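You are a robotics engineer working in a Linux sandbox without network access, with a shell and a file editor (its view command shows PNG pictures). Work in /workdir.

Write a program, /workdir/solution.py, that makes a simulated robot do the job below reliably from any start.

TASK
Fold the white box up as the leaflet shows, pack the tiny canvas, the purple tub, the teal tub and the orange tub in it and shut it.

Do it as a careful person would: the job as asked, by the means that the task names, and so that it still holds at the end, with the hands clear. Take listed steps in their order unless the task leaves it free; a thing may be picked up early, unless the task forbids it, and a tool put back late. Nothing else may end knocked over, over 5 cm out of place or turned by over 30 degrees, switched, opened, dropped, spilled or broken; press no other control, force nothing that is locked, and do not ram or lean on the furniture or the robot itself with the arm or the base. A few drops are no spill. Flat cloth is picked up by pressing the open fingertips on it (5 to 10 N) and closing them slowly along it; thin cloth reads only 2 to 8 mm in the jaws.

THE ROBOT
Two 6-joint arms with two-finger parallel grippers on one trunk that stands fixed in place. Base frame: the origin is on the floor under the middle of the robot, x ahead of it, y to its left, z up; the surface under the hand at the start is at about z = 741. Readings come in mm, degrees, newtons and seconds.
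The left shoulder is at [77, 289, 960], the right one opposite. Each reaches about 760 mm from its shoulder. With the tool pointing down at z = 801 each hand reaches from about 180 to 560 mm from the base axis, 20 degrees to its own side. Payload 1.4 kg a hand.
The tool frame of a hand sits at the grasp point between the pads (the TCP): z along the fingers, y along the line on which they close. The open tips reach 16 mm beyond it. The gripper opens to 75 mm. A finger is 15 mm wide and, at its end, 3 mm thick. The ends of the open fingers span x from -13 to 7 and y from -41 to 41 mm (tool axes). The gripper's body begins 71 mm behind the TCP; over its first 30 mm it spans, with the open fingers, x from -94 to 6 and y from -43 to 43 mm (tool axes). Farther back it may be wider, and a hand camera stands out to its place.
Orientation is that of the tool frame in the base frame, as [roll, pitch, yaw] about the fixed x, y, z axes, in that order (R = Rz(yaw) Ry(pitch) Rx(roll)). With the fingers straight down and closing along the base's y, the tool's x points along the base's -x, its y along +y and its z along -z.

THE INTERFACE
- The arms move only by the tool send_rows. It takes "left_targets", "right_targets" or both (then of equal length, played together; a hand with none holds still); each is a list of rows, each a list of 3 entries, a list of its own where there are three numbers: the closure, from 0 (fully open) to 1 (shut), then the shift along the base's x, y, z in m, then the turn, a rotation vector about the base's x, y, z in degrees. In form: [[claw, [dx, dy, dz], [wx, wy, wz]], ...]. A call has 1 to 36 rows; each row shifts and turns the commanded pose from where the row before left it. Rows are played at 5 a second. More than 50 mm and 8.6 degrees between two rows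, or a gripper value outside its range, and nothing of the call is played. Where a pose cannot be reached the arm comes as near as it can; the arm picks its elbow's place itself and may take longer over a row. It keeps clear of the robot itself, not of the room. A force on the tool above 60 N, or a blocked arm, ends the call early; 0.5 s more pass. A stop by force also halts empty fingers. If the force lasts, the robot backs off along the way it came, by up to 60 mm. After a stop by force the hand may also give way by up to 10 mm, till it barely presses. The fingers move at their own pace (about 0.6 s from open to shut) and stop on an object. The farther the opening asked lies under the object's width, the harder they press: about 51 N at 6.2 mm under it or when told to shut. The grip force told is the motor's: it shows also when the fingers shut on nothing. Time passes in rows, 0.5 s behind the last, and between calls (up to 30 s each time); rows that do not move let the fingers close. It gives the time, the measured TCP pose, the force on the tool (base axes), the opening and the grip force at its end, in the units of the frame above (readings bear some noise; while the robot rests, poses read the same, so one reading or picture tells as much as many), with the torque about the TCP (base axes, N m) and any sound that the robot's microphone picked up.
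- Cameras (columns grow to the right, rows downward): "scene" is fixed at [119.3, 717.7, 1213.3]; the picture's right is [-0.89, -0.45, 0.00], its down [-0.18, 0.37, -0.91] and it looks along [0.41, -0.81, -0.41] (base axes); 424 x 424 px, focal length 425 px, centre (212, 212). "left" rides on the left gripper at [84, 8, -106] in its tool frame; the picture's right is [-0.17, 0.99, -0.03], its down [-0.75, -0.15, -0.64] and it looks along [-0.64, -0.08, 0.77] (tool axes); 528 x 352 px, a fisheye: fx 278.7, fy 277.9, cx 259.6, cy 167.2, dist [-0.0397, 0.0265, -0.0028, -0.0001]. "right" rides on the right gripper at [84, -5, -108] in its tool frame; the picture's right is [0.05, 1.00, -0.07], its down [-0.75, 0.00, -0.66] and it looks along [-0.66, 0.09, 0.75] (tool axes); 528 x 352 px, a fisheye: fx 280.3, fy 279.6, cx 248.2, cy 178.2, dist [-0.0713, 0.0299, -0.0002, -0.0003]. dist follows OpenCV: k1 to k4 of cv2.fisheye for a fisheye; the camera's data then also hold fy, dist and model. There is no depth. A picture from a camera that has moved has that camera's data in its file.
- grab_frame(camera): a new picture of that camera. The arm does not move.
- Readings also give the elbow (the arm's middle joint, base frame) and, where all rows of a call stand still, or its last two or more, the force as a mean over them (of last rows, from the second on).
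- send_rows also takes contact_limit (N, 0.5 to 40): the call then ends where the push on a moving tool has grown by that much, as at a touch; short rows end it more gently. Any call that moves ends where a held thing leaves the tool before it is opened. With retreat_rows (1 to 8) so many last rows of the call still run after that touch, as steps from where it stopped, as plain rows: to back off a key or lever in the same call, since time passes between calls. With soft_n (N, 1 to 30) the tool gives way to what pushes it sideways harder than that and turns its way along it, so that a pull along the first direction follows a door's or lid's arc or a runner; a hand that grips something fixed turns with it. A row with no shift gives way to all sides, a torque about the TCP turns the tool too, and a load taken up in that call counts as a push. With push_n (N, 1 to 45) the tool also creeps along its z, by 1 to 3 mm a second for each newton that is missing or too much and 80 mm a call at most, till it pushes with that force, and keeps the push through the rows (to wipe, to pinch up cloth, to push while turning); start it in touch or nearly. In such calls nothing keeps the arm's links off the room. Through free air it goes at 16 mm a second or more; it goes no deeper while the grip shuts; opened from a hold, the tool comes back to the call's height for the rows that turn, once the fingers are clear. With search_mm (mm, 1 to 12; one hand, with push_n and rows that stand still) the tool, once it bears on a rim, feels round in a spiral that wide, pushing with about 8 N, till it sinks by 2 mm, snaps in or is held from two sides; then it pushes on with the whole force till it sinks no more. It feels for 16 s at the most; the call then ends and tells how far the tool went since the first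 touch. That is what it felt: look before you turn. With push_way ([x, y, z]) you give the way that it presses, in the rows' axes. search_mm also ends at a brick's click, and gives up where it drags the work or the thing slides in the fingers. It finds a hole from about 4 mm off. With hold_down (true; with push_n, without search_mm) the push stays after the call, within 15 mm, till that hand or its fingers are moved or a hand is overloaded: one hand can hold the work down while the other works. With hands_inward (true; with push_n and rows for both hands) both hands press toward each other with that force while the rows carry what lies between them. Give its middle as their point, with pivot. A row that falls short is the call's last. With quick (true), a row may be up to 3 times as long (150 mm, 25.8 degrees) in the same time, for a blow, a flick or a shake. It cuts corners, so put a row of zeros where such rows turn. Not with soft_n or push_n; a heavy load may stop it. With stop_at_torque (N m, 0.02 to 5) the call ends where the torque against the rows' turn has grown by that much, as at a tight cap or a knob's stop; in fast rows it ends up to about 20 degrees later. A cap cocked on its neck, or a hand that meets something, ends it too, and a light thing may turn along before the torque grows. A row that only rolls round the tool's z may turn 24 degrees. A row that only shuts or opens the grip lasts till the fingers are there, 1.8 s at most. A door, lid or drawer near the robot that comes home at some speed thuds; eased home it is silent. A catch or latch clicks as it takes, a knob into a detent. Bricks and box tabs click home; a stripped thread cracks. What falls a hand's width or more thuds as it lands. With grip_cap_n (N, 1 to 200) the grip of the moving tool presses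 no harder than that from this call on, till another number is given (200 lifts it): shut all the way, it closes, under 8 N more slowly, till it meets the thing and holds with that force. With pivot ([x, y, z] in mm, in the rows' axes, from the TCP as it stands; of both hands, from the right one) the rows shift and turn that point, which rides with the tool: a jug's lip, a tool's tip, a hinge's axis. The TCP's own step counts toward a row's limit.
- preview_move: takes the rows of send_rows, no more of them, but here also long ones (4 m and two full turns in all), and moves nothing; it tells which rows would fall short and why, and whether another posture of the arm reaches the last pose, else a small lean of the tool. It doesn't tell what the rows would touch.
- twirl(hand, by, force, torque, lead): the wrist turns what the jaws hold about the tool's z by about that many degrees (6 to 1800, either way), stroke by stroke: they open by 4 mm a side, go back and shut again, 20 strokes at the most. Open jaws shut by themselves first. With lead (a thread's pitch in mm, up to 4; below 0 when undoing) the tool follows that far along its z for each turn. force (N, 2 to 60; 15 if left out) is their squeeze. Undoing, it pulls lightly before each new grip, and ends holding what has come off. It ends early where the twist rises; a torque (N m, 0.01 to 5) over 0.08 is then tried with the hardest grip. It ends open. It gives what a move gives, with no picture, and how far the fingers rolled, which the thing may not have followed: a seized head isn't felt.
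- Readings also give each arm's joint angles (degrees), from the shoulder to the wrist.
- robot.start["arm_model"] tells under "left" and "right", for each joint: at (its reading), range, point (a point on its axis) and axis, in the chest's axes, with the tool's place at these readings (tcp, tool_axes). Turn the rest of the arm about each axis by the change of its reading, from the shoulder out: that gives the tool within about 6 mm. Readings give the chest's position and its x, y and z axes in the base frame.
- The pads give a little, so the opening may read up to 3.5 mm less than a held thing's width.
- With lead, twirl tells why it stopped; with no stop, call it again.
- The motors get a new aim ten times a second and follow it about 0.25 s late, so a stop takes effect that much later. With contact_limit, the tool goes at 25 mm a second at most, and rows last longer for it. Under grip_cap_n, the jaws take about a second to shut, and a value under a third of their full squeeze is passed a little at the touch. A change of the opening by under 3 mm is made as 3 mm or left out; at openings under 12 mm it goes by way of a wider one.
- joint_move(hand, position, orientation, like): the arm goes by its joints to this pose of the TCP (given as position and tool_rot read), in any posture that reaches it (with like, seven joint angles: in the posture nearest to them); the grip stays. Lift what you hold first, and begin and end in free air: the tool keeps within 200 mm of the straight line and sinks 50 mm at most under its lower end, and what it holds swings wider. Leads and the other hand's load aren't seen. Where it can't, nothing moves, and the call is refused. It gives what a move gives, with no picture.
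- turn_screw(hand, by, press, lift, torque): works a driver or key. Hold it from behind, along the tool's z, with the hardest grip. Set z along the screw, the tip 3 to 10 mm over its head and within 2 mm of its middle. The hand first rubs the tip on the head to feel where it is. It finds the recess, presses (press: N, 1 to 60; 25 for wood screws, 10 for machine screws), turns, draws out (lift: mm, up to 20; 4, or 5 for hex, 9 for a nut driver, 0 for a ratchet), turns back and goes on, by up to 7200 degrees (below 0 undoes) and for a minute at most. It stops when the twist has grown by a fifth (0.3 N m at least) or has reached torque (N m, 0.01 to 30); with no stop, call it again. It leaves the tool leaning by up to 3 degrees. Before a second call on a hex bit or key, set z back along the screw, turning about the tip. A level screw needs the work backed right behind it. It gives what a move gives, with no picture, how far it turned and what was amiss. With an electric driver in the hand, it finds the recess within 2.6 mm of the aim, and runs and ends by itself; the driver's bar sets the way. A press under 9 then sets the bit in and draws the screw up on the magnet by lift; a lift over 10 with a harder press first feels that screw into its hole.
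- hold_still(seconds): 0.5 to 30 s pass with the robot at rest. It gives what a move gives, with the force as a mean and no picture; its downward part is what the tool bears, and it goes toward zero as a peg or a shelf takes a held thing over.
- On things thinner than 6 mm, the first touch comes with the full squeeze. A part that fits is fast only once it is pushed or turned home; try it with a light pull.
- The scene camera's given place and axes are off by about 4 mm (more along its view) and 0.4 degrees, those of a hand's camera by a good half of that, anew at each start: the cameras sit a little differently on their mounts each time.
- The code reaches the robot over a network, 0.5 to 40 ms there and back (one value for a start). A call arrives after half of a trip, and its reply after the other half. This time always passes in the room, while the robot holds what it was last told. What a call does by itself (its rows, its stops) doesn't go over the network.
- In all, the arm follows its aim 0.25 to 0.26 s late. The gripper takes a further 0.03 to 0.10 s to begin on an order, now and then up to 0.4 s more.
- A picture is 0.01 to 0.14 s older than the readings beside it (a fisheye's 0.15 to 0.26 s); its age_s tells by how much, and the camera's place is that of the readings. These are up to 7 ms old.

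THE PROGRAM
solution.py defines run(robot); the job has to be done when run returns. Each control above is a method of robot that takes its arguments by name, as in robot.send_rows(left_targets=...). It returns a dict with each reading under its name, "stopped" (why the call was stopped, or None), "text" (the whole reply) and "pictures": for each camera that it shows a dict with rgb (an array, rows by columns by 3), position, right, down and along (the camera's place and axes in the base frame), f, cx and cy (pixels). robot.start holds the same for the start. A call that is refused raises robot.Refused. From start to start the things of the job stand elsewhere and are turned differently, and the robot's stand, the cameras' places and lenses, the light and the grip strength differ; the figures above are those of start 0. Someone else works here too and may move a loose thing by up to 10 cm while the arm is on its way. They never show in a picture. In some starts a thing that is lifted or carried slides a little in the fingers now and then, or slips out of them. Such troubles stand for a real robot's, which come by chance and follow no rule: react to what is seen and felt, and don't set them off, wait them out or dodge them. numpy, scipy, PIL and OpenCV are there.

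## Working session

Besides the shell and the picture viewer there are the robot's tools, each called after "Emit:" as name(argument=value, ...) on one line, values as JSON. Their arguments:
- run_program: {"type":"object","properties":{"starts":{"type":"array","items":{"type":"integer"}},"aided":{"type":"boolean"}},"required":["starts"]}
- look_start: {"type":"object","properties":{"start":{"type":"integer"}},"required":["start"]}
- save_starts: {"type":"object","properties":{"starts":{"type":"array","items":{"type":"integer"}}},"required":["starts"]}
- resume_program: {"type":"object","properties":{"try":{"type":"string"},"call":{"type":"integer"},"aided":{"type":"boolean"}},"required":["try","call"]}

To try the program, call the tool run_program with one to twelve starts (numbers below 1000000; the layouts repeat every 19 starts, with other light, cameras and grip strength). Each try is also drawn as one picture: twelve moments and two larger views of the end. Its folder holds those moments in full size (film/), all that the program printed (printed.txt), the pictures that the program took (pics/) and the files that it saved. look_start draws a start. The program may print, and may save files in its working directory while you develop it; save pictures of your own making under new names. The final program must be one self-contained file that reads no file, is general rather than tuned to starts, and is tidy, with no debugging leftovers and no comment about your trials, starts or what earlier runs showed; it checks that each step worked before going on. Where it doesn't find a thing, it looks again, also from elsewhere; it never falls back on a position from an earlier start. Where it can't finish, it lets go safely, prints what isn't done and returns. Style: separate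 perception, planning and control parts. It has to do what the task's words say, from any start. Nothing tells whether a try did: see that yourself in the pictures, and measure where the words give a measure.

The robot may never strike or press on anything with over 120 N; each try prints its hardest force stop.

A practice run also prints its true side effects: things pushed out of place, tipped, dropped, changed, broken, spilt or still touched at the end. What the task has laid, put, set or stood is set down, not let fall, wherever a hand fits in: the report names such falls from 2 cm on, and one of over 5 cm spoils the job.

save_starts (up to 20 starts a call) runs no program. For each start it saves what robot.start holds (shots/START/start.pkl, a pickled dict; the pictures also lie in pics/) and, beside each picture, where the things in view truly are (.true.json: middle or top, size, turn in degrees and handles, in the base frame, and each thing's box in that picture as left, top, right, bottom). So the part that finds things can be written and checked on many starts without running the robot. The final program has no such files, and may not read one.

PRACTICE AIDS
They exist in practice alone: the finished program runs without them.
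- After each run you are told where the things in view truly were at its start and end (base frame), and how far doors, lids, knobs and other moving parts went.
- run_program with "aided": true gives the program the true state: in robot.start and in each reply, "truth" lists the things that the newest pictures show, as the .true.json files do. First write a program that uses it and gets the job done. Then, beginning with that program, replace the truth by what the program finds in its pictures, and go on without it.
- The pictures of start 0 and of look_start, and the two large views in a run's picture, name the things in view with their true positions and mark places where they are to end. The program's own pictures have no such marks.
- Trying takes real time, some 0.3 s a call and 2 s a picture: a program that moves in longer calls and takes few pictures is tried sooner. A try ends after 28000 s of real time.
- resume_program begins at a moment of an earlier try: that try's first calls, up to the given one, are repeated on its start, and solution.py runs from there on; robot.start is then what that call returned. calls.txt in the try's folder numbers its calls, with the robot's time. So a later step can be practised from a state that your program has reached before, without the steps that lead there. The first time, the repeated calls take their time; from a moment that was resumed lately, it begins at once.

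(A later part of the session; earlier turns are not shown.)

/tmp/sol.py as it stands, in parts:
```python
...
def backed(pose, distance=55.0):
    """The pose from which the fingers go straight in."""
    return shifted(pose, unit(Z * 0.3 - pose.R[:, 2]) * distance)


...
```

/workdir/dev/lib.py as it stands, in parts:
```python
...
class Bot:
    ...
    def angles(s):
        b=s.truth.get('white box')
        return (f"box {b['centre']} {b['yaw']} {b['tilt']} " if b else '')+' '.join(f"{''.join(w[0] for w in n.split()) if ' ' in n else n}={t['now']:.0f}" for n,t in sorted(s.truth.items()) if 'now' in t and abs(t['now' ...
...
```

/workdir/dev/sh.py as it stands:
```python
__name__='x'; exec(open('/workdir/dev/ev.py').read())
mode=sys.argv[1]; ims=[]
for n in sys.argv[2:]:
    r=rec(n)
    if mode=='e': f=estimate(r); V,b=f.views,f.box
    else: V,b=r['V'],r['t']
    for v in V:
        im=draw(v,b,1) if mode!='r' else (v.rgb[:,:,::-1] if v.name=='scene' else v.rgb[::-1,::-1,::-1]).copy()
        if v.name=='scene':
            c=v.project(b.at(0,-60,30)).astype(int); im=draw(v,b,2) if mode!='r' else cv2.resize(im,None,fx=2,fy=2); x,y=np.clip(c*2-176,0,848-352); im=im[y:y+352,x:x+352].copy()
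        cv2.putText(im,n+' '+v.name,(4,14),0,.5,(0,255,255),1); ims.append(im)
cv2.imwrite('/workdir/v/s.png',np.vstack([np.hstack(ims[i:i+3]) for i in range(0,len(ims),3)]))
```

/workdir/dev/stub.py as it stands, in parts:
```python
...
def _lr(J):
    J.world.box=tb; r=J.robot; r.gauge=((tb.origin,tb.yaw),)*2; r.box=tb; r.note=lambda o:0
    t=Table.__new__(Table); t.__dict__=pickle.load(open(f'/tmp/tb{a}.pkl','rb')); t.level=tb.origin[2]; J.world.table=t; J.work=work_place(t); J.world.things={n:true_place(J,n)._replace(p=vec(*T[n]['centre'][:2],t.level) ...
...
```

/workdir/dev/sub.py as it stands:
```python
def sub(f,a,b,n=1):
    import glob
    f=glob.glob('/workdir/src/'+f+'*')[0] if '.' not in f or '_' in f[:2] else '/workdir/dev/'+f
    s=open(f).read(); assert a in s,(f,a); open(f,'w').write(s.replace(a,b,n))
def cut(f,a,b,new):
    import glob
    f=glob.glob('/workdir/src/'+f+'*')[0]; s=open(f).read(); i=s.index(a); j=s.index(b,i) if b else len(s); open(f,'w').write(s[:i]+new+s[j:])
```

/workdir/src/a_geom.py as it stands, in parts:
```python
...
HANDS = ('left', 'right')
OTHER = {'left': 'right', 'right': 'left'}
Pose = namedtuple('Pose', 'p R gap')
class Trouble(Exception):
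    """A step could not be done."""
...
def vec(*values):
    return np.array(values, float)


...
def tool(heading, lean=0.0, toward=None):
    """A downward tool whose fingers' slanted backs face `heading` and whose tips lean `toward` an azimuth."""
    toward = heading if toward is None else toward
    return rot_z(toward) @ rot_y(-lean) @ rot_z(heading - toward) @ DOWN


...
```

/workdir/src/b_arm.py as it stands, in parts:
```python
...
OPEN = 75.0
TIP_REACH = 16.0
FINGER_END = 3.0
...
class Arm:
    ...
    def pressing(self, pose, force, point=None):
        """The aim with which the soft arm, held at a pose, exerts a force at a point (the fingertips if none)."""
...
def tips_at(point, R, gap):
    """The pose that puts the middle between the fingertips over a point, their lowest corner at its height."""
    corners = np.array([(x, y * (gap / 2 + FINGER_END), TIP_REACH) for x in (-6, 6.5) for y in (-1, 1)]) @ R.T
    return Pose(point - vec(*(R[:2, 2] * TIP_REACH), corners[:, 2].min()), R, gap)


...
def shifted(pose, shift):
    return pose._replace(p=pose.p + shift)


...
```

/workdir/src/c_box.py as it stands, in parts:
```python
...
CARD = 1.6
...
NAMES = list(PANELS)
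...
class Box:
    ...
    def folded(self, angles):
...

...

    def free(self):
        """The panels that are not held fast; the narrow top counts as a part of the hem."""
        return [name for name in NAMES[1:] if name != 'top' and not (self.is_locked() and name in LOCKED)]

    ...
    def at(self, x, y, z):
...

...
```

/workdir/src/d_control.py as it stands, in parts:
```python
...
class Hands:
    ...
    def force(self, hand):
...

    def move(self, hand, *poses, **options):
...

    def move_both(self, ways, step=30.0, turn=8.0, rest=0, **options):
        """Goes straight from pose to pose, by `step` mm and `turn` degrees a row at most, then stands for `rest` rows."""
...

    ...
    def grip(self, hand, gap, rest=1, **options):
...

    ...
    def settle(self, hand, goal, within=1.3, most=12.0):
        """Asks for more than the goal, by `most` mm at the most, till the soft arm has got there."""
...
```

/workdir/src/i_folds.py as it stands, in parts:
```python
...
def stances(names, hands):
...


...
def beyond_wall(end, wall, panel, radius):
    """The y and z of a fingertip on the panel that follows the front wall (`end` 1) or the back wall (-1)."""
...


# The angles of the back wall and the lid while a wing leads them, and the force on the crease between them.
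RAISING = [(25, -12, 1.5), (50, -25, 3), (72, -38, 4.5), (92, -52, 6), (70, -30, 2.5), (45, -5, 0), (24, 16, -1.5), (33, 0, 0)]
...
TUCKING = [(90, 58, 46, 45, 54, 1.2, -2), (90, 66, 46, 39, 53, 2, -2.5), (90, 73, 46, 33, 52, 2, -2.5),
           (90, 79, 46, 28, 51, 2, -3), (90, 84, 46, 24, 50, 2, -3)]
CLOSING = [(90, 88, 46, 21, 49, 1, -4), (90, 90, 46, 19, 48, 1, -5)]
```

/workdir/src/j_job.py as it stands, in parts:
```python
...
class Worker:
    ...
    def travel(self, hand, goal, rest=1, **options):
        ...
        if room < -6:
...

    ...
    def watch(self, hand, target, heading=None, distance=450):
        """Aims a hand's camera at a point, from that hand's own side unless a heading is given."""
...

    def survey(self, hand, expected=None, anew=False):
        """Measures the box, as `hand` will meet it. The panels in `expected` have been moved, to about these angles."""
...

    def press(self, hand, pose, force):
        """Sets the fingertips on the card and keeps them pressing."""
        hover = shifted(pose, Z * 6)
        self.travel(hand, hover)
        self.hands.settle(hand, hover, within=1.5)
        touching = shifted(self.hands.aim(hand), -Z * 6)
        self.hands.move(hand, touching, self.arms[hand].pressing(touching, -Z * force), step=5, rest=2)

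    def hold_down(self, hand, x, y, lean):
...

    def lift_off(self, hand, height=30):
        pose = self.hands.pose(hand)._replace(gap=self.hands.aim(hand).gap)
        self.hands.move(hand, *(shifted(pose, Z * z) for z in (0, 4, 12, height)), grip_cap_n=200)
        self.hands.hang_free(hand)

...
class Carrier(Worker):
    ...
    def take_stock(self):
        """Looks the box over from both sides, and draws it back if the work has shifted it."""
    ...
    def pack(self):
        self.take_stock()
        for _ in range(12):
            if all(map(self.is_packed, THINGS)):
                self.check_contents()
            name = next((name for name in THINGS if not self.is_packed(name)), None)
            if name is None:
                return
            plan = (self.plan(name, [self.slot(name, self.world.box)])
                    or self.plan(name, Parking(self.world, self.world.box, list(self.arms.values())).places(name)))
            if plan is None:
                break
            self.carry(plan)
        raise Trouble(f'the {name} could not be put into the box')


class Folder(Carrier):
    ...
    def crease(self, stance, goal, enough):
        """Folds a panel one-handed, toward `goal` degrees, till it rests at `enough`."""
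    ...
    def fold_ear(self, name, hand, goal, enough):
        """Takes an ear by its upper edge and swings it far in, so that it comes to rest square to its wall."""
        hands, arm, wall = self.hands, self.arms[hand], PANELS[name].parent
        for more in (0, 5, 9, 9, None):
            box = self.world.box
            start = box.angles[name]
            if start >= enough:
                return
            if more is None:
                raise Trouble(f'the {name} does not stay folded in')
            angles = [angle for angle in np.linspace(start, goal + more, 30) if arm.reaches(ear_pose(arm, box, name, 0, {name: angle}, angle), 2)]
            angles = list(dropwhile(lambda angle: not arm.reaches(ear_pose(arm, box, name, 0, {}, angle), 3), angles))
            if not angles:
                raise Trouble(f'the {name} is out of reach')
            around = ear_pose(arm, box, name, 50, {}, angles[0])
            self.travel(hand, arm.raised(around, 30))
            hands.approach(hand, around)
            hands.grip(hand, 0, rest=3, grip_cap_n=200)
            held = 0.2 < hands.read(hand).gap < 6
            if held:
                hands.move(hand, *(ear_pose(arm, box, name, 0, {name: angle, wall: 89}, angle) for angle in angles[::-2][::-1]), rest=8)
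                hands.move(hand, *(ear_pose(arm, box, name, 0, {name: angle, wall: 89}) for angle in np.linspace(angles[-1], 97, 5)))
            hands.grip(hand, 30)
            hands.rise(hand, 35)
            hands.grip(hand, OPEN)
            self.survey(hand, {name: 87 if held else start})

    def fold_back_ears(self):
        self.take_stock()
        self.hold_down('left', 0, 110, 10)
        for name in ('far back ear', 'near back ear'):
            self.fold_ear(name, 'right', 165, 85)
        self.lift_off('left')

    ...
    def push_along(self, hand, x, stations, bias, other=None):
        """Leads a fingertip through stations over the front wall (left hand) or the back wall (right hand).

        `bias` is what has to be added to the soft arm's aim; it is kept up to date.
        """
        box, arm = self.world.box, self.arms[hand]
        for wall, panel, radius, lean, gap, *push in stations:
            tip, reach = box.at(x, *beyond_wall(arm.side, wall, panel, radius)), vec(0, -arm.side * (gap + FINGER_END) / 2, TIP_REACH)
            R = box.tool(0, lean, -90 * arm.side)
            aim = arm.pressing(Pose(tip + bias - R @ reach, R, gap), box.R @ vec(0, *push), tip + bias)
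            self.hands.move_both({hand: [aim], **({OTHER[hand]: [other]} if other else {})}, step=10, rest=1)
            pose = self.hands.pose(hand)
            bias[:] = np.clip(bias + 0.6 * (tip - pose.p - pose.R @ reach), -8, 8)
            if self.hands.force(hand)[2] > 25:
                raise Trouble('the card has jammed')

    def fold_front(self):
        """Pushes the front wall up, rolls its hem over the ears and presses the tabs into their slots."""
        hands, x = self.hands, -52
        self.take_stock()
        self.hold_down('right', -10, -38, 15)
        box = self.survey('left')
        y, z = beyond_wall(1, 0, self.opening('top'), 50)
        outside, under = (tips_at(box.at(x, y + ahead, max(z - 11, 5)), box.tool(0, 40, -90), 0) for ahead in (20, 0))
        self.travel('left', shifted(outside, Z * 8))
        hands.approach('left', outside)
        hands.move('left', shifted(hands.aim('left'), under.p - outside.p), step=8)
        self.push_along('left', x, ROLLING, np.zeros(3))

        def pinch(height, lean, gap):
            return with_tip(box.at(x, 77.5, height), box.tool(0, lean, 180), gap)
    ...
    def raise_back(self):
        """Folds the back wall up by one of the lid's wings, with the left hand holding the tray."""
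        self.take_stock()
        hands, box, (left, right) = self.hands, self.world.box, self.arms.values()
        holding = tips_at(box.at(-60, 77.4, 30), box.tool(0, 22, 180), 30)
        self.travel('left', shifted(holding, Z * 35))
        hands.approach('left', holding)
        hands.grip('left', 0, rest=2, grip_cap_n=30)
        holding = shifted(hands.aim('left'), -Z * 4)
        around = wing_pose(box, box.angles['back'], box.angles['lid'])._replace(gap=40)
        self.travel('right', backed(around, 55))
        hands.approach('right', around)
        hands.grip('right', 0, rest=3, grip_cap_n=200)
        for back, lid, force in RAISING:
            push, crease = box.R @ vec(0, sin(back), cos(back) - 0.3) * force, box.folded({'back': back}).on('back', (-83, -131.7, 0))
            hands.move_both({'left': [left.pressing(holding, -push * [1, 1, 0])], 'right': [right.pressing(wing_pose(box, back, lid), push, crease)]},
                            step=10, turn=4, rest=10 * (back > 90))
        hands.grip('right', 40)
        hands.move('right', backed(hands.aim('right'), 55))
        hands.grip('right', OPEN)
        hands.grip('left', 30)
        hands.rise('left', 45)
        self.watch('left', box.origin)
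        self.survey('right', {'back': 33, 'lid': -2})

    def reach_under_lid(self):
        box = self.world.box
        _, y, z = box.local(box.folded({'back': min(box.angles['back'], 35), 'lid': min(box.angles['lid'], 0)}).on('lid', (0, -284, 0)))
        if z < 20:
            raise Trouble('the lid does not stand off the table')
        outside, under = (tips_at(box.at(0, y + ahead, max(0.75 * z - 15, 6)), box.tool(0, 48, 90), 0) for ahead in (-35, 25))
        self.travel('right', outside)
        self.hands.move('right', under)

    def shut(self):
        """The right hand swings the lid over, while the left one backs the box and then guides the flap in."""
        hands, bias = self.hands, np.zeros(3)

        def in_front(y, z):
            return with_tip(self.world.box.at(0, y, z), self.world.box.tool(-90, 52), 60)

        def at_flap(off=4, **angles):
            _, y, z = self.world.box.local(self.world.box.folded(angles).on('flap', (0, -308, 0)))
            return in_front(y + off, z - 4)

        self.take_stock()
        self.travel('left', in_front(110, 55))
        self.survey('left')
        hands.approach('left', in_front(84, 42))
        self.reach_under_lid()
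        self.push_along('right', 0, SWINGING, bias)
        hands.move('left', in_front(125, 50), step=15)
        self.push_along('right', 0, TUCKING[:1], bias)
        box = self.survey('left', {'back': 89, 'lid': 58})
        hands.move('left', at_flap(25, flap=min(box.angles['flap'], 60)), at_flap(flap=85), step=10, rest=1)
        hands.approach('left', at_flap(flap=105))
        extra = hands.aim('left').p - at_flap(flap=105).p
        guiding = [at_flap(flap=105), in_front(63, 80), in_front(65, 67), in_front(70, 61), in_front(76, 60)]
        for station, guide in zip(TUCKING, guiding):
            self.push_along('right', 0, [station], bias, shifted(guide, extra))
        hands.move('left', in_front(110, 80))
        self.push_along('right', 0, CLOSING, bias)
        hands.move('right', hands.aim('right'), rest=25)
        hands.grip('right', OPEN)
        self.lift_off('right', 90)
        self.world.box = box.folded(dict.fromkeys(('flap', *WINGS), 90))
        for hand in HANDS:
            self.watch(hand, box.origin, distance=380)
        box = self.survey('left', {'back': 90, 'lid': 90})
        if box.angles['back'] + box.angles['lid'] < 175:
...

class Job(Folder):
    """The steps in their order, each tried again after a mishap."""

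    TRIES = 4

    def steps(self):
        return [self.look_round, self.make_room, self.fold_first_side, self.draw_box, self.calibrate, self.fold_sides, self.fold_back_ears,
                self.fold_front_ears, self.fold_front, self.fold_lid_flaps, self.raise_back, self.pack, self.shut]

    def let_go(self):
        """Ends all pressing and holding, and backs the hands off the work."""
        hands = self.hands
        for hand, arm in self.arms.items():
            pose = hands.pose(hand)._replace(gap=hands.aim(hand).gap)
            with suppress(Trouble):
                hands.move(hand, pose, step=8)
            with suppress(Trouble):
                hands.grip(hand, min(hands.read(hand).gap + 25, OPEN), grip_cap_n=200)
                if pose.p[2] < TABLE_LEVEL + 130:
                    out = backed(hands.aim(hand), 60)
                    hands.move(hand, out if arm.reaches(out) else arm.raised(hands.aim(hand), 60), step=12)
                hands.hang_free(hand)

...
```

```bash
cd /workdir/dev && sed -i 's/^    J.world.box=tb; r=J.robot;/    J.calibration=Calibration(J.hands); J.world.box=tb; r=J.robot;/' stub.py; python3 sh.py e 68_29_083 68_32_083; ./P 68 32 | grep -E "^fold_(sides|back|front_e)" | cut -c1-400;  ./P 68 29 | grep -E "^fold_(sides|back|front_e)" | cut -c1-400
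```

```text
fold_sides #169|* ns l 45 12 44|s53|s56 378,66/4 ns=16|s59 383,66/3 ns=34|s62 ns=75|* fs l 0 12 56|s65|s68 379,67/3 fs=72|s71|@138|@141|@143|@145|@147|@149|@150|@151|@152|@154|s74 fs=93 ffe=-20 fbe=-21|@146|@147|@149|@150|@151|@151|@152|s77 ns=91 nfe=-12 nbe=-12 
fold_back_ears #258|s80|s83 369,84/-6 fs=80 fbe=77|s86 365,74/-8 fbe=89|s89 358,72/-10 nbe=91 
fold_front_ears #305|s92|draw l fs 380,65 lean 0,0,0 room81|s95 382,67/-0 fs=89|s98|* top l -35 0 52|s101|s104 inner=14|s107 ffe=87|s110 387,67/-1 nfe=87 
fold_sides #179|* ns l 45 12 44|s53|s56 ns=16|s59 ns=32|s62 ns=75|* fs l -45 0 56|s65|s68 fs=74|s71|@143|@146|@148|@150|@152|s74 fs=91 ffe=-14 fbe=-15|@143|@147|@148|@150|@151|@153|s77 ns=91 nfe=-15 nbe=-15 
fold_back_ears #265|s80|s83 380,61/-3 fs=86 fbe=86|s86 375,59/-7 fs=84 fbe=90|s89 nbe=90 
fold_front_ears #311|s92|draw l fs 380,65 lean 0,0,0 room95|s95 379,66/-0 fs=89|s98|* top l -35 0 56|s101|s104 inner=10|s107 ffe=85|s110 nfe=88 
```

View /workdir/v/s.png

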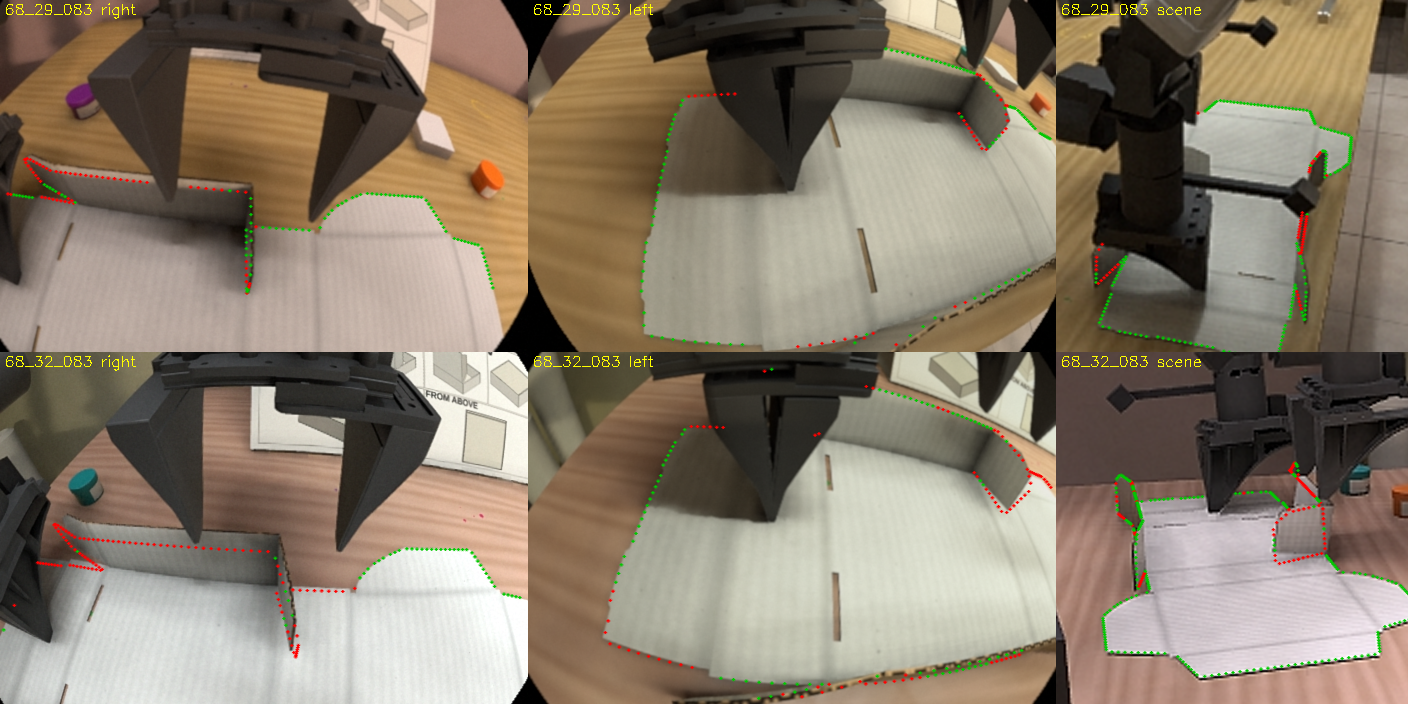

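```bash
cd /workdir/dev && python3 - <<'E'
from sub import *
sub('j_job',"self.survey(hand, {name: 87 if held else start})","self.survey(hand, {wall: 86, name: 87 if held else start})")
cut('j_job','    def press(self','    def lift_off','''    def hold_down(self, hand, x, y, lean=0.0, gap=0.0):
        """Sets the fingertips on the card and keeps them pressing."""
        box, arm = self.world.box, self.arms[hand]
        hover = tips_at(box.at(x, y, CARD + 6), box.tool(0, lean, -90 * arm.side), gap)
        self.travel(hand, hover)
        self.hands.settle(hand, hover, within=1.5)
        touching = shifted(self.hands.aim(hand), -Z * 6)
        self.hands.move(hand, touching, arm.pressing(touching, -Z * 17), step=5, rest=2)

''')
sub('j_job',"self.hold_down('left', 0, 110, 10)","self.hold_down('left', 0, 140, gap=70)")
sub('i_folds','''# The angles of the back wall and the lid while''','''def at_station(box, end, x, station):
    """The pose of the hand at one of the stations below, and its leading fingertip in the tool's axes."""
    wall, panel, radius, lean, gap = station[:5]
    R, tip = box.tool(0, lean, -90 * end), vec(0, -end * (gap + FINGER_END) / 2, TIP_REACH)
    return Pose(box.at(x, *beyond_wall(end, wall, panel, radius)) - R @ tip, R, gap), tip


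# The angles of the back wall and the lid while''')
cut('j_job',"        for wall, panel, radius, lean, gap, *push in stations:","            if self.hands.force(hand)[2] > 25",'''        for station in stations:
            goal, tip = at_station(box, arm.side, x, station)
            aim = arm.pressing(shifted(goal, bias), box.R @ vec(0, *station[5:]), goal.p + goal.R @ tip + bias)
            self.hands.move_both({hand: [aim], **({OTHER[hand]: [other]} if other else {})}, step=10, rest=1)
            pose = self.hands.pose(hand)
            bias[:] = np.clip(bias + 0.6 * (goal.p - pose.p + (goal.R - pose.R) @ tip), -8, 8)
''')
cut('j_job',"    def shut(self):","        hands, bias = self.hands, np.zeros(3)",'''    def tuck_lid(self, bias):
        """The right hand swings the lid over, while the left one backs the box and then guides the flap in."""
''')
sub('j_job',"        hands, bias = self.hands, np.zeros(3)\n","        hands = self.hands\n")
sub('j_job',"""        self.take_stock()
        self.travel('left', in_front(110, 55))""","""        self.travel('left', in_front(110, 55))""")
sub('j_job',"""{'back': 89, 'lid': 58})
""","""{'back': 89, 'lid': 58})
        if not 135 < box.lid_slope() < 160:
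            raise Trouble('the lid has not followed the hand')
""")
cut('j_job',"        self.push_along('right', 0, CLOSING, bias)","\n\nclass Job",'''
    def shut(self):
        """Tucks the lid's flap in, unless it is in already, presses the lid down and sees that it stays."""
        self.take_stock()
        hands, bias = self.hands, np.zeros(3)
        if self.world.box.lid_slope() < 163:
            self.tuck_lid(bias)
        else:
            self.travel('right', backed(at_station(self.world.box, -1, 0, TUCKING[-1])[0], 30))
        self.push_along('right', 0, CLOSING, bias)
        hands.move('right', hands.aim('right'), rest=25)
        hands.grip('right', OPEN)
        self.lift_off('right', 90)
        self.world.box = self.world.box.folded(dict.fromkeys(NAMES[1:], 90.0))
        for hand in HANDS:
            self.watch(hand, self.world.box.origin, distance=380)
        self.world.box = self.world.box.folded({'back': 45, 'lid': 35})  # as far as it may have sprung open
        box = self.survey('left', {'back': 89, 'lid': 91})
        if box.lid_slope() < 176 or box.angles['back'] < 84:
            raise Trouble('the lid does not stay shut')
''')
sub('c_box',"    def free(self):","""    def lid_slope(self):
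        return self.angles['back'] + self.angles['lid']

    def free(self):""")
sub('j_job',"""        self.survey('right', {'back': 33, 'lid': -2})
""","""        if self.survey('right', {'back': 33, 'lid': -2}).lid_slope() < 12:
            raise Trouble('the back wall does not stay raised')
""")
sub('j_job',"""        if z < 20:
            raise Trouble('the lid does not stand off the table')
""","")
sub('j_job',"""        self.hold_down('right', -10, -38, 15)
""","""        self.hold_down('right', -10, -38, 15)
        self.crease(stances(['top'], ['left'])[0], 46, 6)
""")
E
./dr 2>&1 | sed -E 's/\| (work|draw)[^|]*//g' | cut -c1-220;  ./mk y.py <(echo "TRUTH=False")
```

```text
0 | calls | 347 | END #347 t0 real 18
1 | calls | 340 | END #340 t0 real 21
2 | calls | 323 | END #323 t0 real 14
4 | calls | 347 | END #347 t0 real 17
5 | calls | 335 | END #335 t0 real 15
7 | calls | 340 | END #340 t0 real 19
9 | calls | 344 | END #344 t0 real 16
10 | calls | 347 | END #347 t0 real 18
13 | calls | 346 | END #346 t0 real 18
15 | calls | 359 | END #359 t0 real 18
16 | calls | 350 | END #350 t0 real 22
17 | calls | 334 | END #334 t0 real 16
```

Emit:
run_program(starts=[20,25,26,27,30,31,32,33,34,35,36,37], aided=true)

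```text
start 20: the program ran to its end; ended at 1114 s after 677 calls; force stops 0; side effects: none; picture: runs/072_start20/film.png
truly, at the start (base frame, mm): white box middle [263.0, 86.0, 751.0], turned -176.0 degrees; tiny canvas middle [532.0, -3.0, 758.0], turned -102.0 degrees; white box inside top [263.0, 84.0, 752.0], turned -176.0 degrees; purple tub middle [451.0, 254.0, 764.0], turned -33.0 degrees; teal tub middle [555.0, -86.0, 764.0], turned -154.0 degrees; orange tub middle [428.0, 118.0, 764.0], turned 31.0 degrees; white box back wall middle [271.0, -20.0, 751.0], turned to -0.0 degrees (shut 90.0, open 0.0); white box lid middle [279.0, -122.0, 751.0], turned to 0.0 degrees (shut 90.0, open 0.0); white box right back ear middle [159.0, -28.0, 751.0], turned to 0.0 degrees (shut 90.0, open 0.0); white box left back ear middle [382.0, -11.0, 751.0], turned to 0.0 degrees (shut 90.0, open 0.0); white box right lid wing middle [176.0, -133.0, 751.0], turned to 0.0 degrees (shut 90.0, open 0.0); white box left lid wing middle [382.0, -117.0, 751.0], turned to 0.0 degrees (shut 90.0, open 0.0); white box front wall middle [255.0, 191.0, 751.0], turned to -0.0 degrees (shut 90.0, open 0.0); white box wall top middle [253.0, 219.0, 751.0], turned to -0.0 degrees (shut 90.0, open 0.0); white box left front ear middle [366.0, 200.0, 751.0], turned to -0.0 degrees (shut 90.0, open 0.0); white box right side middle [151.0, 77.0, 751.0], turned to -0.0 degrees (shut 90.0, open 0.0)
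truly, at the end (base frame, mm): white box wall top middle [365.0, 155.0, 803.0], turned to 84.6 degrees (shut 90.0, open 0.0); white box front wall middle [365.0, 157.0, 777.0], turned to 89.5 degrees (shut 90.0, open 0.0); white box inner wall middle [365.0, 152.0, 778.0], turned to 94.6 degrees (shut 90.0, open 0.0); white box back wall middle [366.0, -3.0, 777.0], turned to 87.8 degrees (shut 90.0, open 0.0); white box lid middle [365.0, 72.0, 800.0], turned to 94.2 degrees (shut 90.0, open 0.0); white box right lid wing middle [282.0, 74.0, 780.0], turned to 88.1 degrees (shut 90.0, open 0.0); white box right side middle [279.0, 77.0, 777.0], turned to 89.6 degrees (shut 90.0, open 0.0); white box left side middle [451.0, 78.0, 777.0], turned to 89.5 degrees (shut 90.0, open 0.0); leaflet middle [700.0, 72.0, 883.0], turned -78.0 degrees
truly, parts that move: white box back wall turns from 90 (shut) to 0 (open) degrees: -0 at the start, -3.8 to 90.6 on the way, 87.8 at the end; white box lid turns from 90 (shut) to 0 (open) degrees: 0 at the start, -51.4 to 94.5 on the way, 94.2 at the end; white box right back ear turns from 90 (shut) to 0 (open) degrees: 0 at the start, -29.7 to 164 on the way, 89.5 at the end; white box left back ear turns from 90 (shut) to 0 (open) degrees: 0 at the start, -32.2 to 154.9 on the way, 90.1 at the end; white box right lid wing turns from 90 (shut) to 0 (open) degrees: 0 at the start, 0 to 152.7 on the way, 88.1 at the end; white box left lid wing turns from 90 (shut) to 0 (open) degrees: 0 at the start, 0 to 157.1 on the way, 88.4 at the end; white box front wall turns from 90 (shut) to 0 (open) degrees: -0 at the start, -0.4 to 90.5 on the way, 89.5 at the end; white box wall top turns from 90 (shut) to 0 (open) degrees: -0 at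 the start, -0 to 88.6 on the way, 84.6 at the end

start 25: the program ran to its end; ended at 1367 s after 786 calls; force stops 0; side effects: none; picture: runs/072_start25/film.png
truly, at the start (base frame, mm): white box middle [365.0, -76.0, 747.0], turned 172.0 degrees; tiny canvas middle [556.0, -198.0, 754.0], turned -31.0 degrees; white box inside top [365.0, -77.0, 748.0], turned 172.0 degrees; purple tub middle [516.0, 184.0, 761.0], turned -143.0 degrees; teal tub middle [606.0, 21.0, 761.0], turned -43.0 degrees; orange tub middle [535.0, -259.0, 761.0], turned -116.0 degrees; white box back wall middle [351.0, -181.0, 747.0], turned to -0.0 degrees (shut 90.0, open 0.0); white box lid middle [337.0, -282.0, 747.0], turned to 0.0 degrees (shut 90.0, open 0.0); white box right lid wing middle [235.0, -272.0, 747.0], turned to 0.0 degrees (shut 90.0, open 0.0); white box right back ear middle [240.0, -165.0, 747.0], turned to 0.0 degrees (shut 90.0, open 0.0); white box left lid wing middle [439.0, -299.0, 747.0], turned to 0.0 degrees (shut 90.0, open 0.0); white box left back ear middle [462.0, -195.0, 747.0], turned to 0.0 degrees (shut 90.0, open 0.0); white box lid flap middle [324.0, -379.0, 747.0], turned to 0.0 degrees (shut 90.0, open 0.0); white box right side middle [254.0, -61.0, 747.0], turned to -0.0 degrees (shut 90.0, open 0.0); white box left side middle [476.0, -91.0, 747.0], turned to -0.0 degrees (shut 90.0, open 0.0); white box front wall middle [379.0, 29.0, 747.0], turned to -0.0 degrees (shut 90.0, open 0.0)
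truly, at the end (base frame, mm): white box middle [326.0, -73.0, 747.0], turned 154.0 degrees; tiny canvas middle [349.0, -109.0, 756.0], turned -24.0 degrees; purple tub middle [378.0, -47.0, 763.0], turned 121.0 degrees; teal tub middle [317.0, -21.0, 763.0], turned -102.0 degrees; orange tub middle [279.0, -79.0, 763.0], turned -119.0 degrees; white box lid middle [312.0, -103.0, 852.0], turned to 53.3 degrees (shut 90.0, open 0.0); white box right lid wing middle [244.0, -52.0, 840.0], turned to 87.9 degrees (shut 90.0, open 0.0); white box back wall middle [290.0, -148.0, 773.0], turned to 81.7 degrees (shut 90.0, open 0.0); white box right back ear middle [240.0, -118.0, 772.0], turned to 89.2 degrees (shut 90.0, open 0.0); white box lid flap middle [341.0, -42.0, 922.0], turned to -3.9 degrees (shut 90.0, open 0.0); white box left lid wing middle [393.0, -123.0, 840.0], turned to 92.0 degrees (shut 90.0, open 0.0); white box left back ear middle [345.0, -168.0, 772.0], turned to 89.4 degrees (shut 90.0, open 0.0); white box right side middle [249.0, -36.0, 773.0], turned to 89.9 degrees (shut 90.0, open 0.0); white box left side middle [403.0, -110.0, 773.0], turned to 91.5 degrees (shut 90.0, open 0.0); white box wall top middle [360.0, -3.0, 799.0], turned to 84.8 degrees (shut 90.0, open 0.0); white box front wall middle [361.0, -1.0, 773.0], turned to 89.5 degrees (shut 90.0, open 0.0)
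truly, parts that move: white box back wall turns from 90 (shut) to 0 (open) degrees: -0 at the start, -1.3 to 90.5 on the way, 81.7 at the end; white box lid turns from 90 (shut) to 0 (open) degrees: 0 at the start, -49.7 to 95.1 on the way, 53.3 at the end; white box right lid wing turns from 90 (shut) to 0 (open) degrees: 0 at the start, 0 to 152.4 on the way, 87.9 at the end; white box right back ear turns from 90 (shut) to 0 (open) degrees: 0 at the start, -26.6 to 164.7 on the way, 89.2 at the end; white box left lid wing turns from 90 (shut) to 0 (open) degrees: 0 at the start, 0 to 162.9 on the way, 92 at the end; white box left back ear turns from 90 (shut) to 0 (open) degrees: 0 at the start, -22 to 152.6 on the way, 89.4 at the end; white box lid flap turns from 90 (shut) to 0 (open) degrees: 0 at the start, -69.6 to 122.5 on the way, -3.9 at the end; white box right side turns from 90 (shut) to 0 (open) degrees: -0 at the start, -0 to 152.9 on the way, 89.9 at the end

start 26: the program ran to its end; ended at 1098 s after 671 calls; force stops 0; side effects: none; picture: runs/072_start26/film.png
truly, at the start (base frame, mm): white box middle [257.0, -149.0, 743.0], turned 143.0 degrees; tiny canvas middle [497.0, -185.0, 751.0], turned 129.0 degrees; white box inside top [257.0, -150.0, 744.0], turned 143.0 degrees; purple tub middle [473.0, 0.0, 756.0], turned -131.0 degrees; teal tub middle [590.0, 111.0, 756.0], turned -110.0 degrees; orange tub middle [528.0, 29.0, 756.0], turned -56.0 degrees; white box left side middle [347.0, -217.0, 743.0], turned to -0.0 degrees (shut 90.0, open 0.0); white box left back ear middle [283.0, -300.0, 743.0], turned to 0.0 degrees (shut 90.0, open 0.0); white box inner wall middle [355.0, -20.0, 743.0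], turned to -0.0 degrees (shut 90.0, open 0.0); white box right front ear middle [233.0, 3.0, 743.0], turned to -0.0 degrees (shut 90.0, open 0.0); white box left front ear middle [411.0, -132.0, 743.0], turned to -0.0 degrees (shut 90.0, open 0.0); white box wall top middle [338.0, -42.0, 743.0], turned to -0.0 degrees (shut 90.0, open 0.0); white box back wall middle [194.0, -234.0, 743.0], turned to -0.0 degrees (shut 90.0, open 0.0); white box front wall middle [321.0, -65.0, 743.0], turned to -0.0 degrees (shut 90.0, open 0.0); white box left lid wing middle [212.0, -380.0, 743.0], turned to 0.0 degrees (shut 90.0, open 0.0); white box right side middle [168.0, -82.0, 743.0], turned to -0.0 degrees (shut 90.0, open 0.0)
truly, at the end (base frame, mm): white box wall top middle [368.0, 157.0, 795.0], turned to 84.0 degrees (shut 90.0, open 0.0); white box front wall middle [368.0, 159.0, 769.0], turned to 89.5 degrees (shut 90.0, open 0.0); white box inner wall middle [368.0, 154.0, 770.0], turned to 95.2 degrees (shut 90.0, open 0.0); white box back wall middle [371.0, -1.0, 769.0], turned to 87.8 degrees (shut 90.0, open 0.0); white box lid middle [370.0, 74.0, 792.0], turned to 94.0 degrees (shut 90.0, open 0.0); white box left side middle [456.0, 81.0, 769.0], turned to 89.8 degrees (shut 90.0, open 0.0); white box right side middle [284.0, 78.0, 769.0], turned to 90.3 degrees (shut 90.0, open 0.0); leaflet middle [675.0, -235.0, 874.0], turned -102.0 degrees
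truly, parts that move: white box left side turns from 90 (shut) to 0 (open) degrees: -0 at the start, -0 to 155 on the way, 89.8 at the end; white box left back ear turns from 90 (shut) to 0 (open) degrees: 0 at the start, -36.1 to 156.2 on the way, 89.5 at the end; white box inner wall turns from 90 (shut) to 0 (open) degrees: -0 at the start, -0.1 to 128 on the way, 95.2 at the end; white box right front ear turns from 90 (shut) to 0 (open) degrees: -0 at the start, -33.1 to 158.1 on the way, 89.6 at the end; white box left front ear turns from 90 (shut) to 0 (open) degrees: -0 at the start, -35.5 to 153.2 on the way, 89.6 at the end; white box wall top turns from 90 (shut) to 0 (open) degrees: -0 at the start, -0 to 89.1 on the way, 84 at the end; white box back wall turns from 90 (shut) to 0 (open) degrees: -0 at the start, -1.2 to 90.5 on the way, 87.8 at the end; white box front wall turns from 90 (shut) to 0 (open) degrees: -0 at the start, -0.7 to 90.5 on the way, 89.5 at the end

start 27: the program ran to its end; ended at 1526 s after 880 calls; force stops 0; side effects: none; picture: runs/072_start27/film.png
truly, at the start (base frame, mm): white box middle [306.0, 62.0, 751.0], turned 168.0 degrees; tiny canvas middle [420.0, -264.0, 759.0], turned 92.0 degrees; white box inside top [306.0, 61.0, 752.0], turned 168.0 degrees; purple tub middle [499.0, 192.0, 766.0], turned -124.0 degrees; teal tub middle [501.0, -29.0, 766.0], turned 29.0 degrees; orange tub middle [496.0, 48.0, 766.0], turned 53.0 degrees; white box left lid wing middle [362.0, -166.0, 751.0], turned to 0.0 degrees (shut 90.0, open 0.0); white box front wall middle [328.0, 165.0, 751.0], turned to -0.0 degrees (shut 90.0, open 0.0); white box wall top middle [334.0, 193.0, 751.0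], turned to -0.0 degrees (shut 90.0, open 0.0); white box inner wall middle [340.0, 221.0, 751.0], turned to -0.0 degrees (shut 90.0, open 0.0); white box lid middle [263.0, -141.0, 751.0], turned to 0.0 degrees (shut 90.0, open 0.0); white box right front ear middle [219.0, 190.0, 751.0], turned to -0.0 degrees (shut 90.0, open 0.0); white box left back ear middle [393.0, -64.0, 751.0], turned to 0.0 degrees (shut 90.0, open 0.0); white box lid flap middle [242.0, -237.0, 751.0], turned to 0.0 degrees (shut 90.0, open 0.0); white box left front ear middle [438.0, 143.0, 751.0], turned to -0.0 degrees (shut 90.0, open 0.0); white box right side middle [196.0, 85.0, 751.0], turned to -0.0 degrees (shut 90.0, open 0.0)
truly, at the end (base frame, mm): white box wall top middle [399.0, 152.0, 803.0], turned to 83.6 degrees (shut 90.0, open 0.0); white box front wall middle [399.0, 154.0, 777.0], turned to 89.5 degrees (shut 90.0, open 0.0); white box back wall middle [399.0, -6.0, 777.0], turned to 87.7 degrees (shut 90.0, open 0.0); white box lid flap middle [399.0, 146.0, 781.0], turned to 87.6 degrees (shut 90.0, open 0.0); white box inner wall middle [399.0, 149.0, 778.0], turned to 95.6 degrees (shut 90.0, open 0.0); white box lid middle [399.0, 69.0, 803.0], turned to 92.2 degrees (shut 90.0, open 0.0); white box right lid wing middle [316.0, 72.0, 782.0], turned to 88.1 degrees (shut 90.0, open 0.0); white box left side middle [485.0, 75.0, 777.0], turned to 89.6 degrees (shut 90.0, open 0.0); white box right side middle [313.0, 74.0, 777.0], turned to 89.6 degrees (shut 90.0, open 0.0); leaflet middle [689.0, -167.0, 882.0], turned -92.0 degrees
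truly, parts that move: white box left lid wing turns from 90 (shut) to 0 (open) degrees: 0 at the start, 0 to 156.7 on the way, 88.2 at the end; white box front wall turns from 90 (shut) to 0 (open) degrees: -0 at the start, -0.6 to 90.5 on the way, 89.5 at the end; white box wall top turns from 90 (shut) to 0 (open) degrees: -0 at the start, -0 to 88.4 on the way, 83.6 at the end; white box inner wall turns from 90 (shut) to 0 (open) degrees: -0 at the start, -0.1 to 131.5 on the way, 95.6 at the end; white box lid turns from 90 (shut) to 0 (open) degrees: 0 at the start, -51.7 to 94.5 on the way, 92.2 at the end; white box right front ear turns from 90 (shut) to 0 (open) degrees: -0 at the start, -26 to 158.3 on the way, 89.6 at the end; white box left back ear turns from 90 (shut) to 0 (open) degrees: 0 at the start, -17.7 to 154.5 on the way, 89.5 at the end; white box lid flap turns from 90 (shut) to 0 (open) degrees: 0 at the start, 0 to 118.7 on the way, 87.6 at the end

start 30: the program ran to its end; ended at 1262 s after 778 calls; force stops 0; side effects: none; picture: runs/072_start30/film.png
truly, at the start (base frame, mm): white box middle [379.0, 136.0, 748.0], turned -178.0 degrees; tiny canvas middle [520.0, -329.0, 756.0], turned -7.0 degrees; white box inside top [380.0, 135.0, 749.0], turned -178.0 degrees; purple tub middle [561.0, 151.0, 763.0], turned 79.0 degrees; teal tub middle [564.0, -135.0, 763.0], turned 59.0 degrees; orange tub middle [572.0, 44.0, 763.0], turned -57.0 degrees; white box right side middle [267.0, 133.0, 748.0], turned to -0.0 degrees (shut 90.0, open 0.0); white box right lid wing middle [283.0, -78.0, 748.0], turned to 0.0 degrees (shut 90.0, open 0.0); white box lid middle [385.0, -72.0, 748.0], turned to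 0.0 degrees (shut 90.0, open 0.0); white box lid flap middle [388.0, -170.0, 748.0], turned to 0.0 degrees (shut 90.0, open 0.0); white box right back ear middle [271.0, 28.0, 748.0], turned to 0.0 degrees (shut 90.0, open 0.0); white box right front ear middle [265.0, 239.0, 748.0], turned to -0.0 degrees (shut 90.0, open 0.0); white box back wall middle [382.0, 30.0, 748.0], turned to -0.0 degrees (shut 90.0, open 0.0); white box front wall middle [376.0, 242.0, 748.0], turned to -0.0 degrees (shut 90.0, open 0.0); white box wall top middle [376.0, 270.0, 748.0], turned to -0.0 degrees (shut 90.0, open 0.0); white box left lid wing middle [488.0, -72.0, 748.0], turned to 0.0 degrees (shut 90.0, open 0.0)
truly, at the end (base frame, mm): white box wall top middle [386.0, 150.0, 800.0], turned to 84.9 degrees (shut 90.0, open 0.0); white box front wall middle [386.0, 152.0, 774.0], turned to 89.5 degrees (shut 90.0, open 0.0); white box inner wall middle [386.0, 147.0, 775.0], turned to 94.2 degrees (shut 90.0, open 0.0); white box back wall middle [383.0, -7.0, 774.0], turned to 90.4 degrees (shut 90.0, open 0.0); white box lid middle [384.0, 69.0, 797.0], turned to 91.9 degrees (shut 90.0, open 0.0); white box right side middle [298.0, 74.0, 774.0], turned to 89.4 degrees (shut 90.0, open 0.0); white box left side middle [471.0, 70.0, 774.0], turned to 89.3 degrees (shut 90.0, open 0.0); leaflet middle [790.0, -18.0, 880.0], turned -84.0 degrees
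truly, parts that move: white box right side turns from 90 (shut) to 0 (open) degrees: -0 at the start, -0 to 153.8 on the way, 89.4 at the end; white box right lid wing turns from 90 (shut) to 0 (open) degrees: 0 at the start, 0 to 147.4 on the way, 88.1 at the end; white box lid turns from 90 (shut) to 0 (open) degrees: 0 at the start, -53.8 to 92 on the way, 91.9 at the end; white box lid flap turns from 90 (shut) to 0 (open) degrees: 0 at the start, 0 to 121.7 on the way, 88.4 at the end; white box right back ear turns from 90 (shut) to 0 (open) degrees: 0 at the start, -33.8 to 163.3 on the way, 90.1 at the end; white box right front ear turns from 90 (shut) to 0 (open) degrees: -0 at the start, -33.3 to 157.8 on the way, 89.6 at the end; white box back wall turns from 90 (shut) to 0 (open) degrees: -0 at the start, -1 to 90.6 on the way, 90.4 at the end; white box front wall turns from 90 (shut) to 0 (open) degrees: -0 at the start, -0.1 to 90.5 on the way, 89.5 at the end

start 31: the program ran to its end; ended at 1038 s after 620 calls; force stops 0; side effects: none; picture: runs/072_start31/film.png
truly, at the start (base frame, mm): white box middle [273.0, -55.0, 746.0], turned 167.0 degrees; tiny canvas middle [407.0, -257.0, 754.0], turned 60.0 degrees; white box inside top [273.0, -57.0, 747.0], turned 167.0 degrees; purple tub middle [446.0, -151.0, 761.0], turned -132.0 degrees; teal tub middle [502.0, -16.0, 761.0], turned 165.0 degrees; orange tub middle [475.0, 193.0, 761.0], turned 157.0 degrees; white box inner wall middle [310.0, 103.0, 746.0], turned to -0.0 degrees (shut 90.0, open 0.0); white box wall top middle [303.0, 75.0, 746.0], turned to -0.0 degrees (shut 90.0, open 0.0); white box front wall middle [297.0, 48.0, 746.0], turned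 to -0.0 degrees (shut 90.0, open 0.0); white box left back ear middle [359.0, -183.0, 746.0], turned to 0.0 degrees (shut 90.0, open 0.0); white box left front ear middle [406.0, 23.0, 746.0], turned to -0.0 degrees (shut 90.0, open 0.0); white box right front ear middle [188.0, 73.0, 746.0], turned to -0.0 degrees (shut 90.0, open 0.0); white box left lid wing middle [327.0, -284.0, 746.0], turned to 0.0 degrees (shut 90.0, open 0.0); white box back wall middle [250.0, -158.0, 746.0], turned to -0.0 degrees (shut 90.0, open 0.0); white box lid middle [227.0, -258.0, 746.0], turned to 0.0 degrees (shut 90.0, open 0.0); white box left side middle [383.0, -80.0, 746.0], turned to -0.0 degrees (shut 90.0, open 0.0)
truly, at the end (base frame, mm): white box wall top middle [359.0, 132.0, 798.0], turned to 84.3 degrees (shut 90.0, open 0.0); white box back wall middle [359.0, -25.0, 772.0], turned to 90.3 degrees (shut 90.0, open 0.0); white box front wall middle [359.0, 135.0, 772.0], turned to 89.5 degrees (shut 90.0, open 0.0); white box inner wall middle [359.0, 130.0, 773.0], turned to 94.9 degrees (shut 90.0, open 0.0); white box lid middle [359.0, 52.0, 796.0], turned to 91.3 degrees (shut 90.0, open 0.0); white box left side middle [445.0, 55.0, 772.0], turned to 89.3 degrees (shut 90.0, open 0.0); white box right side middle [273.0, 55.0, 772.0], turned to 89.3 degrees (shut 90.0, open 0.0); leaflet middle [676.0, -98.0, 878.0], turned -95.0 degrees
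truly, parts that move: white box inner wall turns from 90 (shut) to 0 (open) degrees: -0 at the start, -0.1 to 132.5 on the way, 94.9 at the end; white box wall top turns from 90 (shut) to 0 (open) degrees: -0 at the start, -0 to 88.6 on the way, 84.3 at the end; white box front wall turns from 90 (shut) to 0 (open) degrees: -0 at the start, -0.3 to 90.6 on the way, 89.5 at the end; white box left back ear turns from 90 (shut) to 0 (open) degrees: 0 at the start, -27.8 to 152.4 on the way, 89.8 at the end; white box left front ear turns from 90 (shut) to 0 (open) degrees: -0 at the start, -27.5 to 153.3 on the way, 89.6 at the end; white box right front ear turns from 90 (shut) to 0 (open) degrees: -0 at the start, -30.5 to 157.6 on the way, 89.6 at the end; white box left lid wing turns from 90 (shut) to 0 (open) degrees: 0 at the start, 0 to 162.2 on the way, 92.4 at the end; white box back wall turns from 90 (shut) to 0 (open) degrees: -0 at the start, -2.2 to 90.5 on the way, 90.3 at the end

start 32: the program ran to its end; ended at 1207 s after 726 calls; force stops 0; side effects: none; picture: runs/072_start32/film.png
truly, at the start (base frame, mm): white box middle [336.0, -132.0, 738.0], turned 169.0 degrees; tiny canvas middle [482.0, -311.0, 746.0], turned 100.0 degrees; white box inside top [336.0, -133.0, 739.0], turned 169.0 degrees; purple tub middle [513.0, -143.0, 752.0], turned -162.0 degrees; teal tub middle [426.0, 111.0, 752.0], turned 161.0 degrees; orange tub middle [538.0, -57.0, 752.0], turned 62.0 degrees; white box back wall middle [316.0, -236.0, 738.0], turned to -0.0 degrees (shut 90.0, open 0.0); white box lid middle [297.0, -336.0, 738.0], turned to 0.0 degrees (shut 90.0, open 0.0); white box right back ear middle [207.0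, -214.0, 738.0], turned to 0.0 degrees (shut 90.0, open 0.0); white box right lid wing middle [195.0, -320.0, 738.0], turned to 0.0 degrees (shut 90.0, open 0.0); white box left back ear middle [426.0, -256.0, 738.0], turned to 0.0 degrees (shut 90.0, open 0.0); white box left lid wing middle [397.0, -359.0, 738.0], turned to 0.0 degrees (shut 90.0, open 0.0); white box right side middle [226.0, -111.0, 738.0], turned to -0.0 degrees (shut 90.0, open 0.0); white box left side middle [446.0, -153.0, 738.0], turned to -0.0 degrees (shut 90.0, open 0.0); white box lid flap middle [278.0, -432.0, 738.0], turned to 0.0 degrees (shut 90.0, open 0.0); white box front wall middle [356.0, -28.0, 738.0], turned to -0.0 degrees (shut 90.0, open 0.0)
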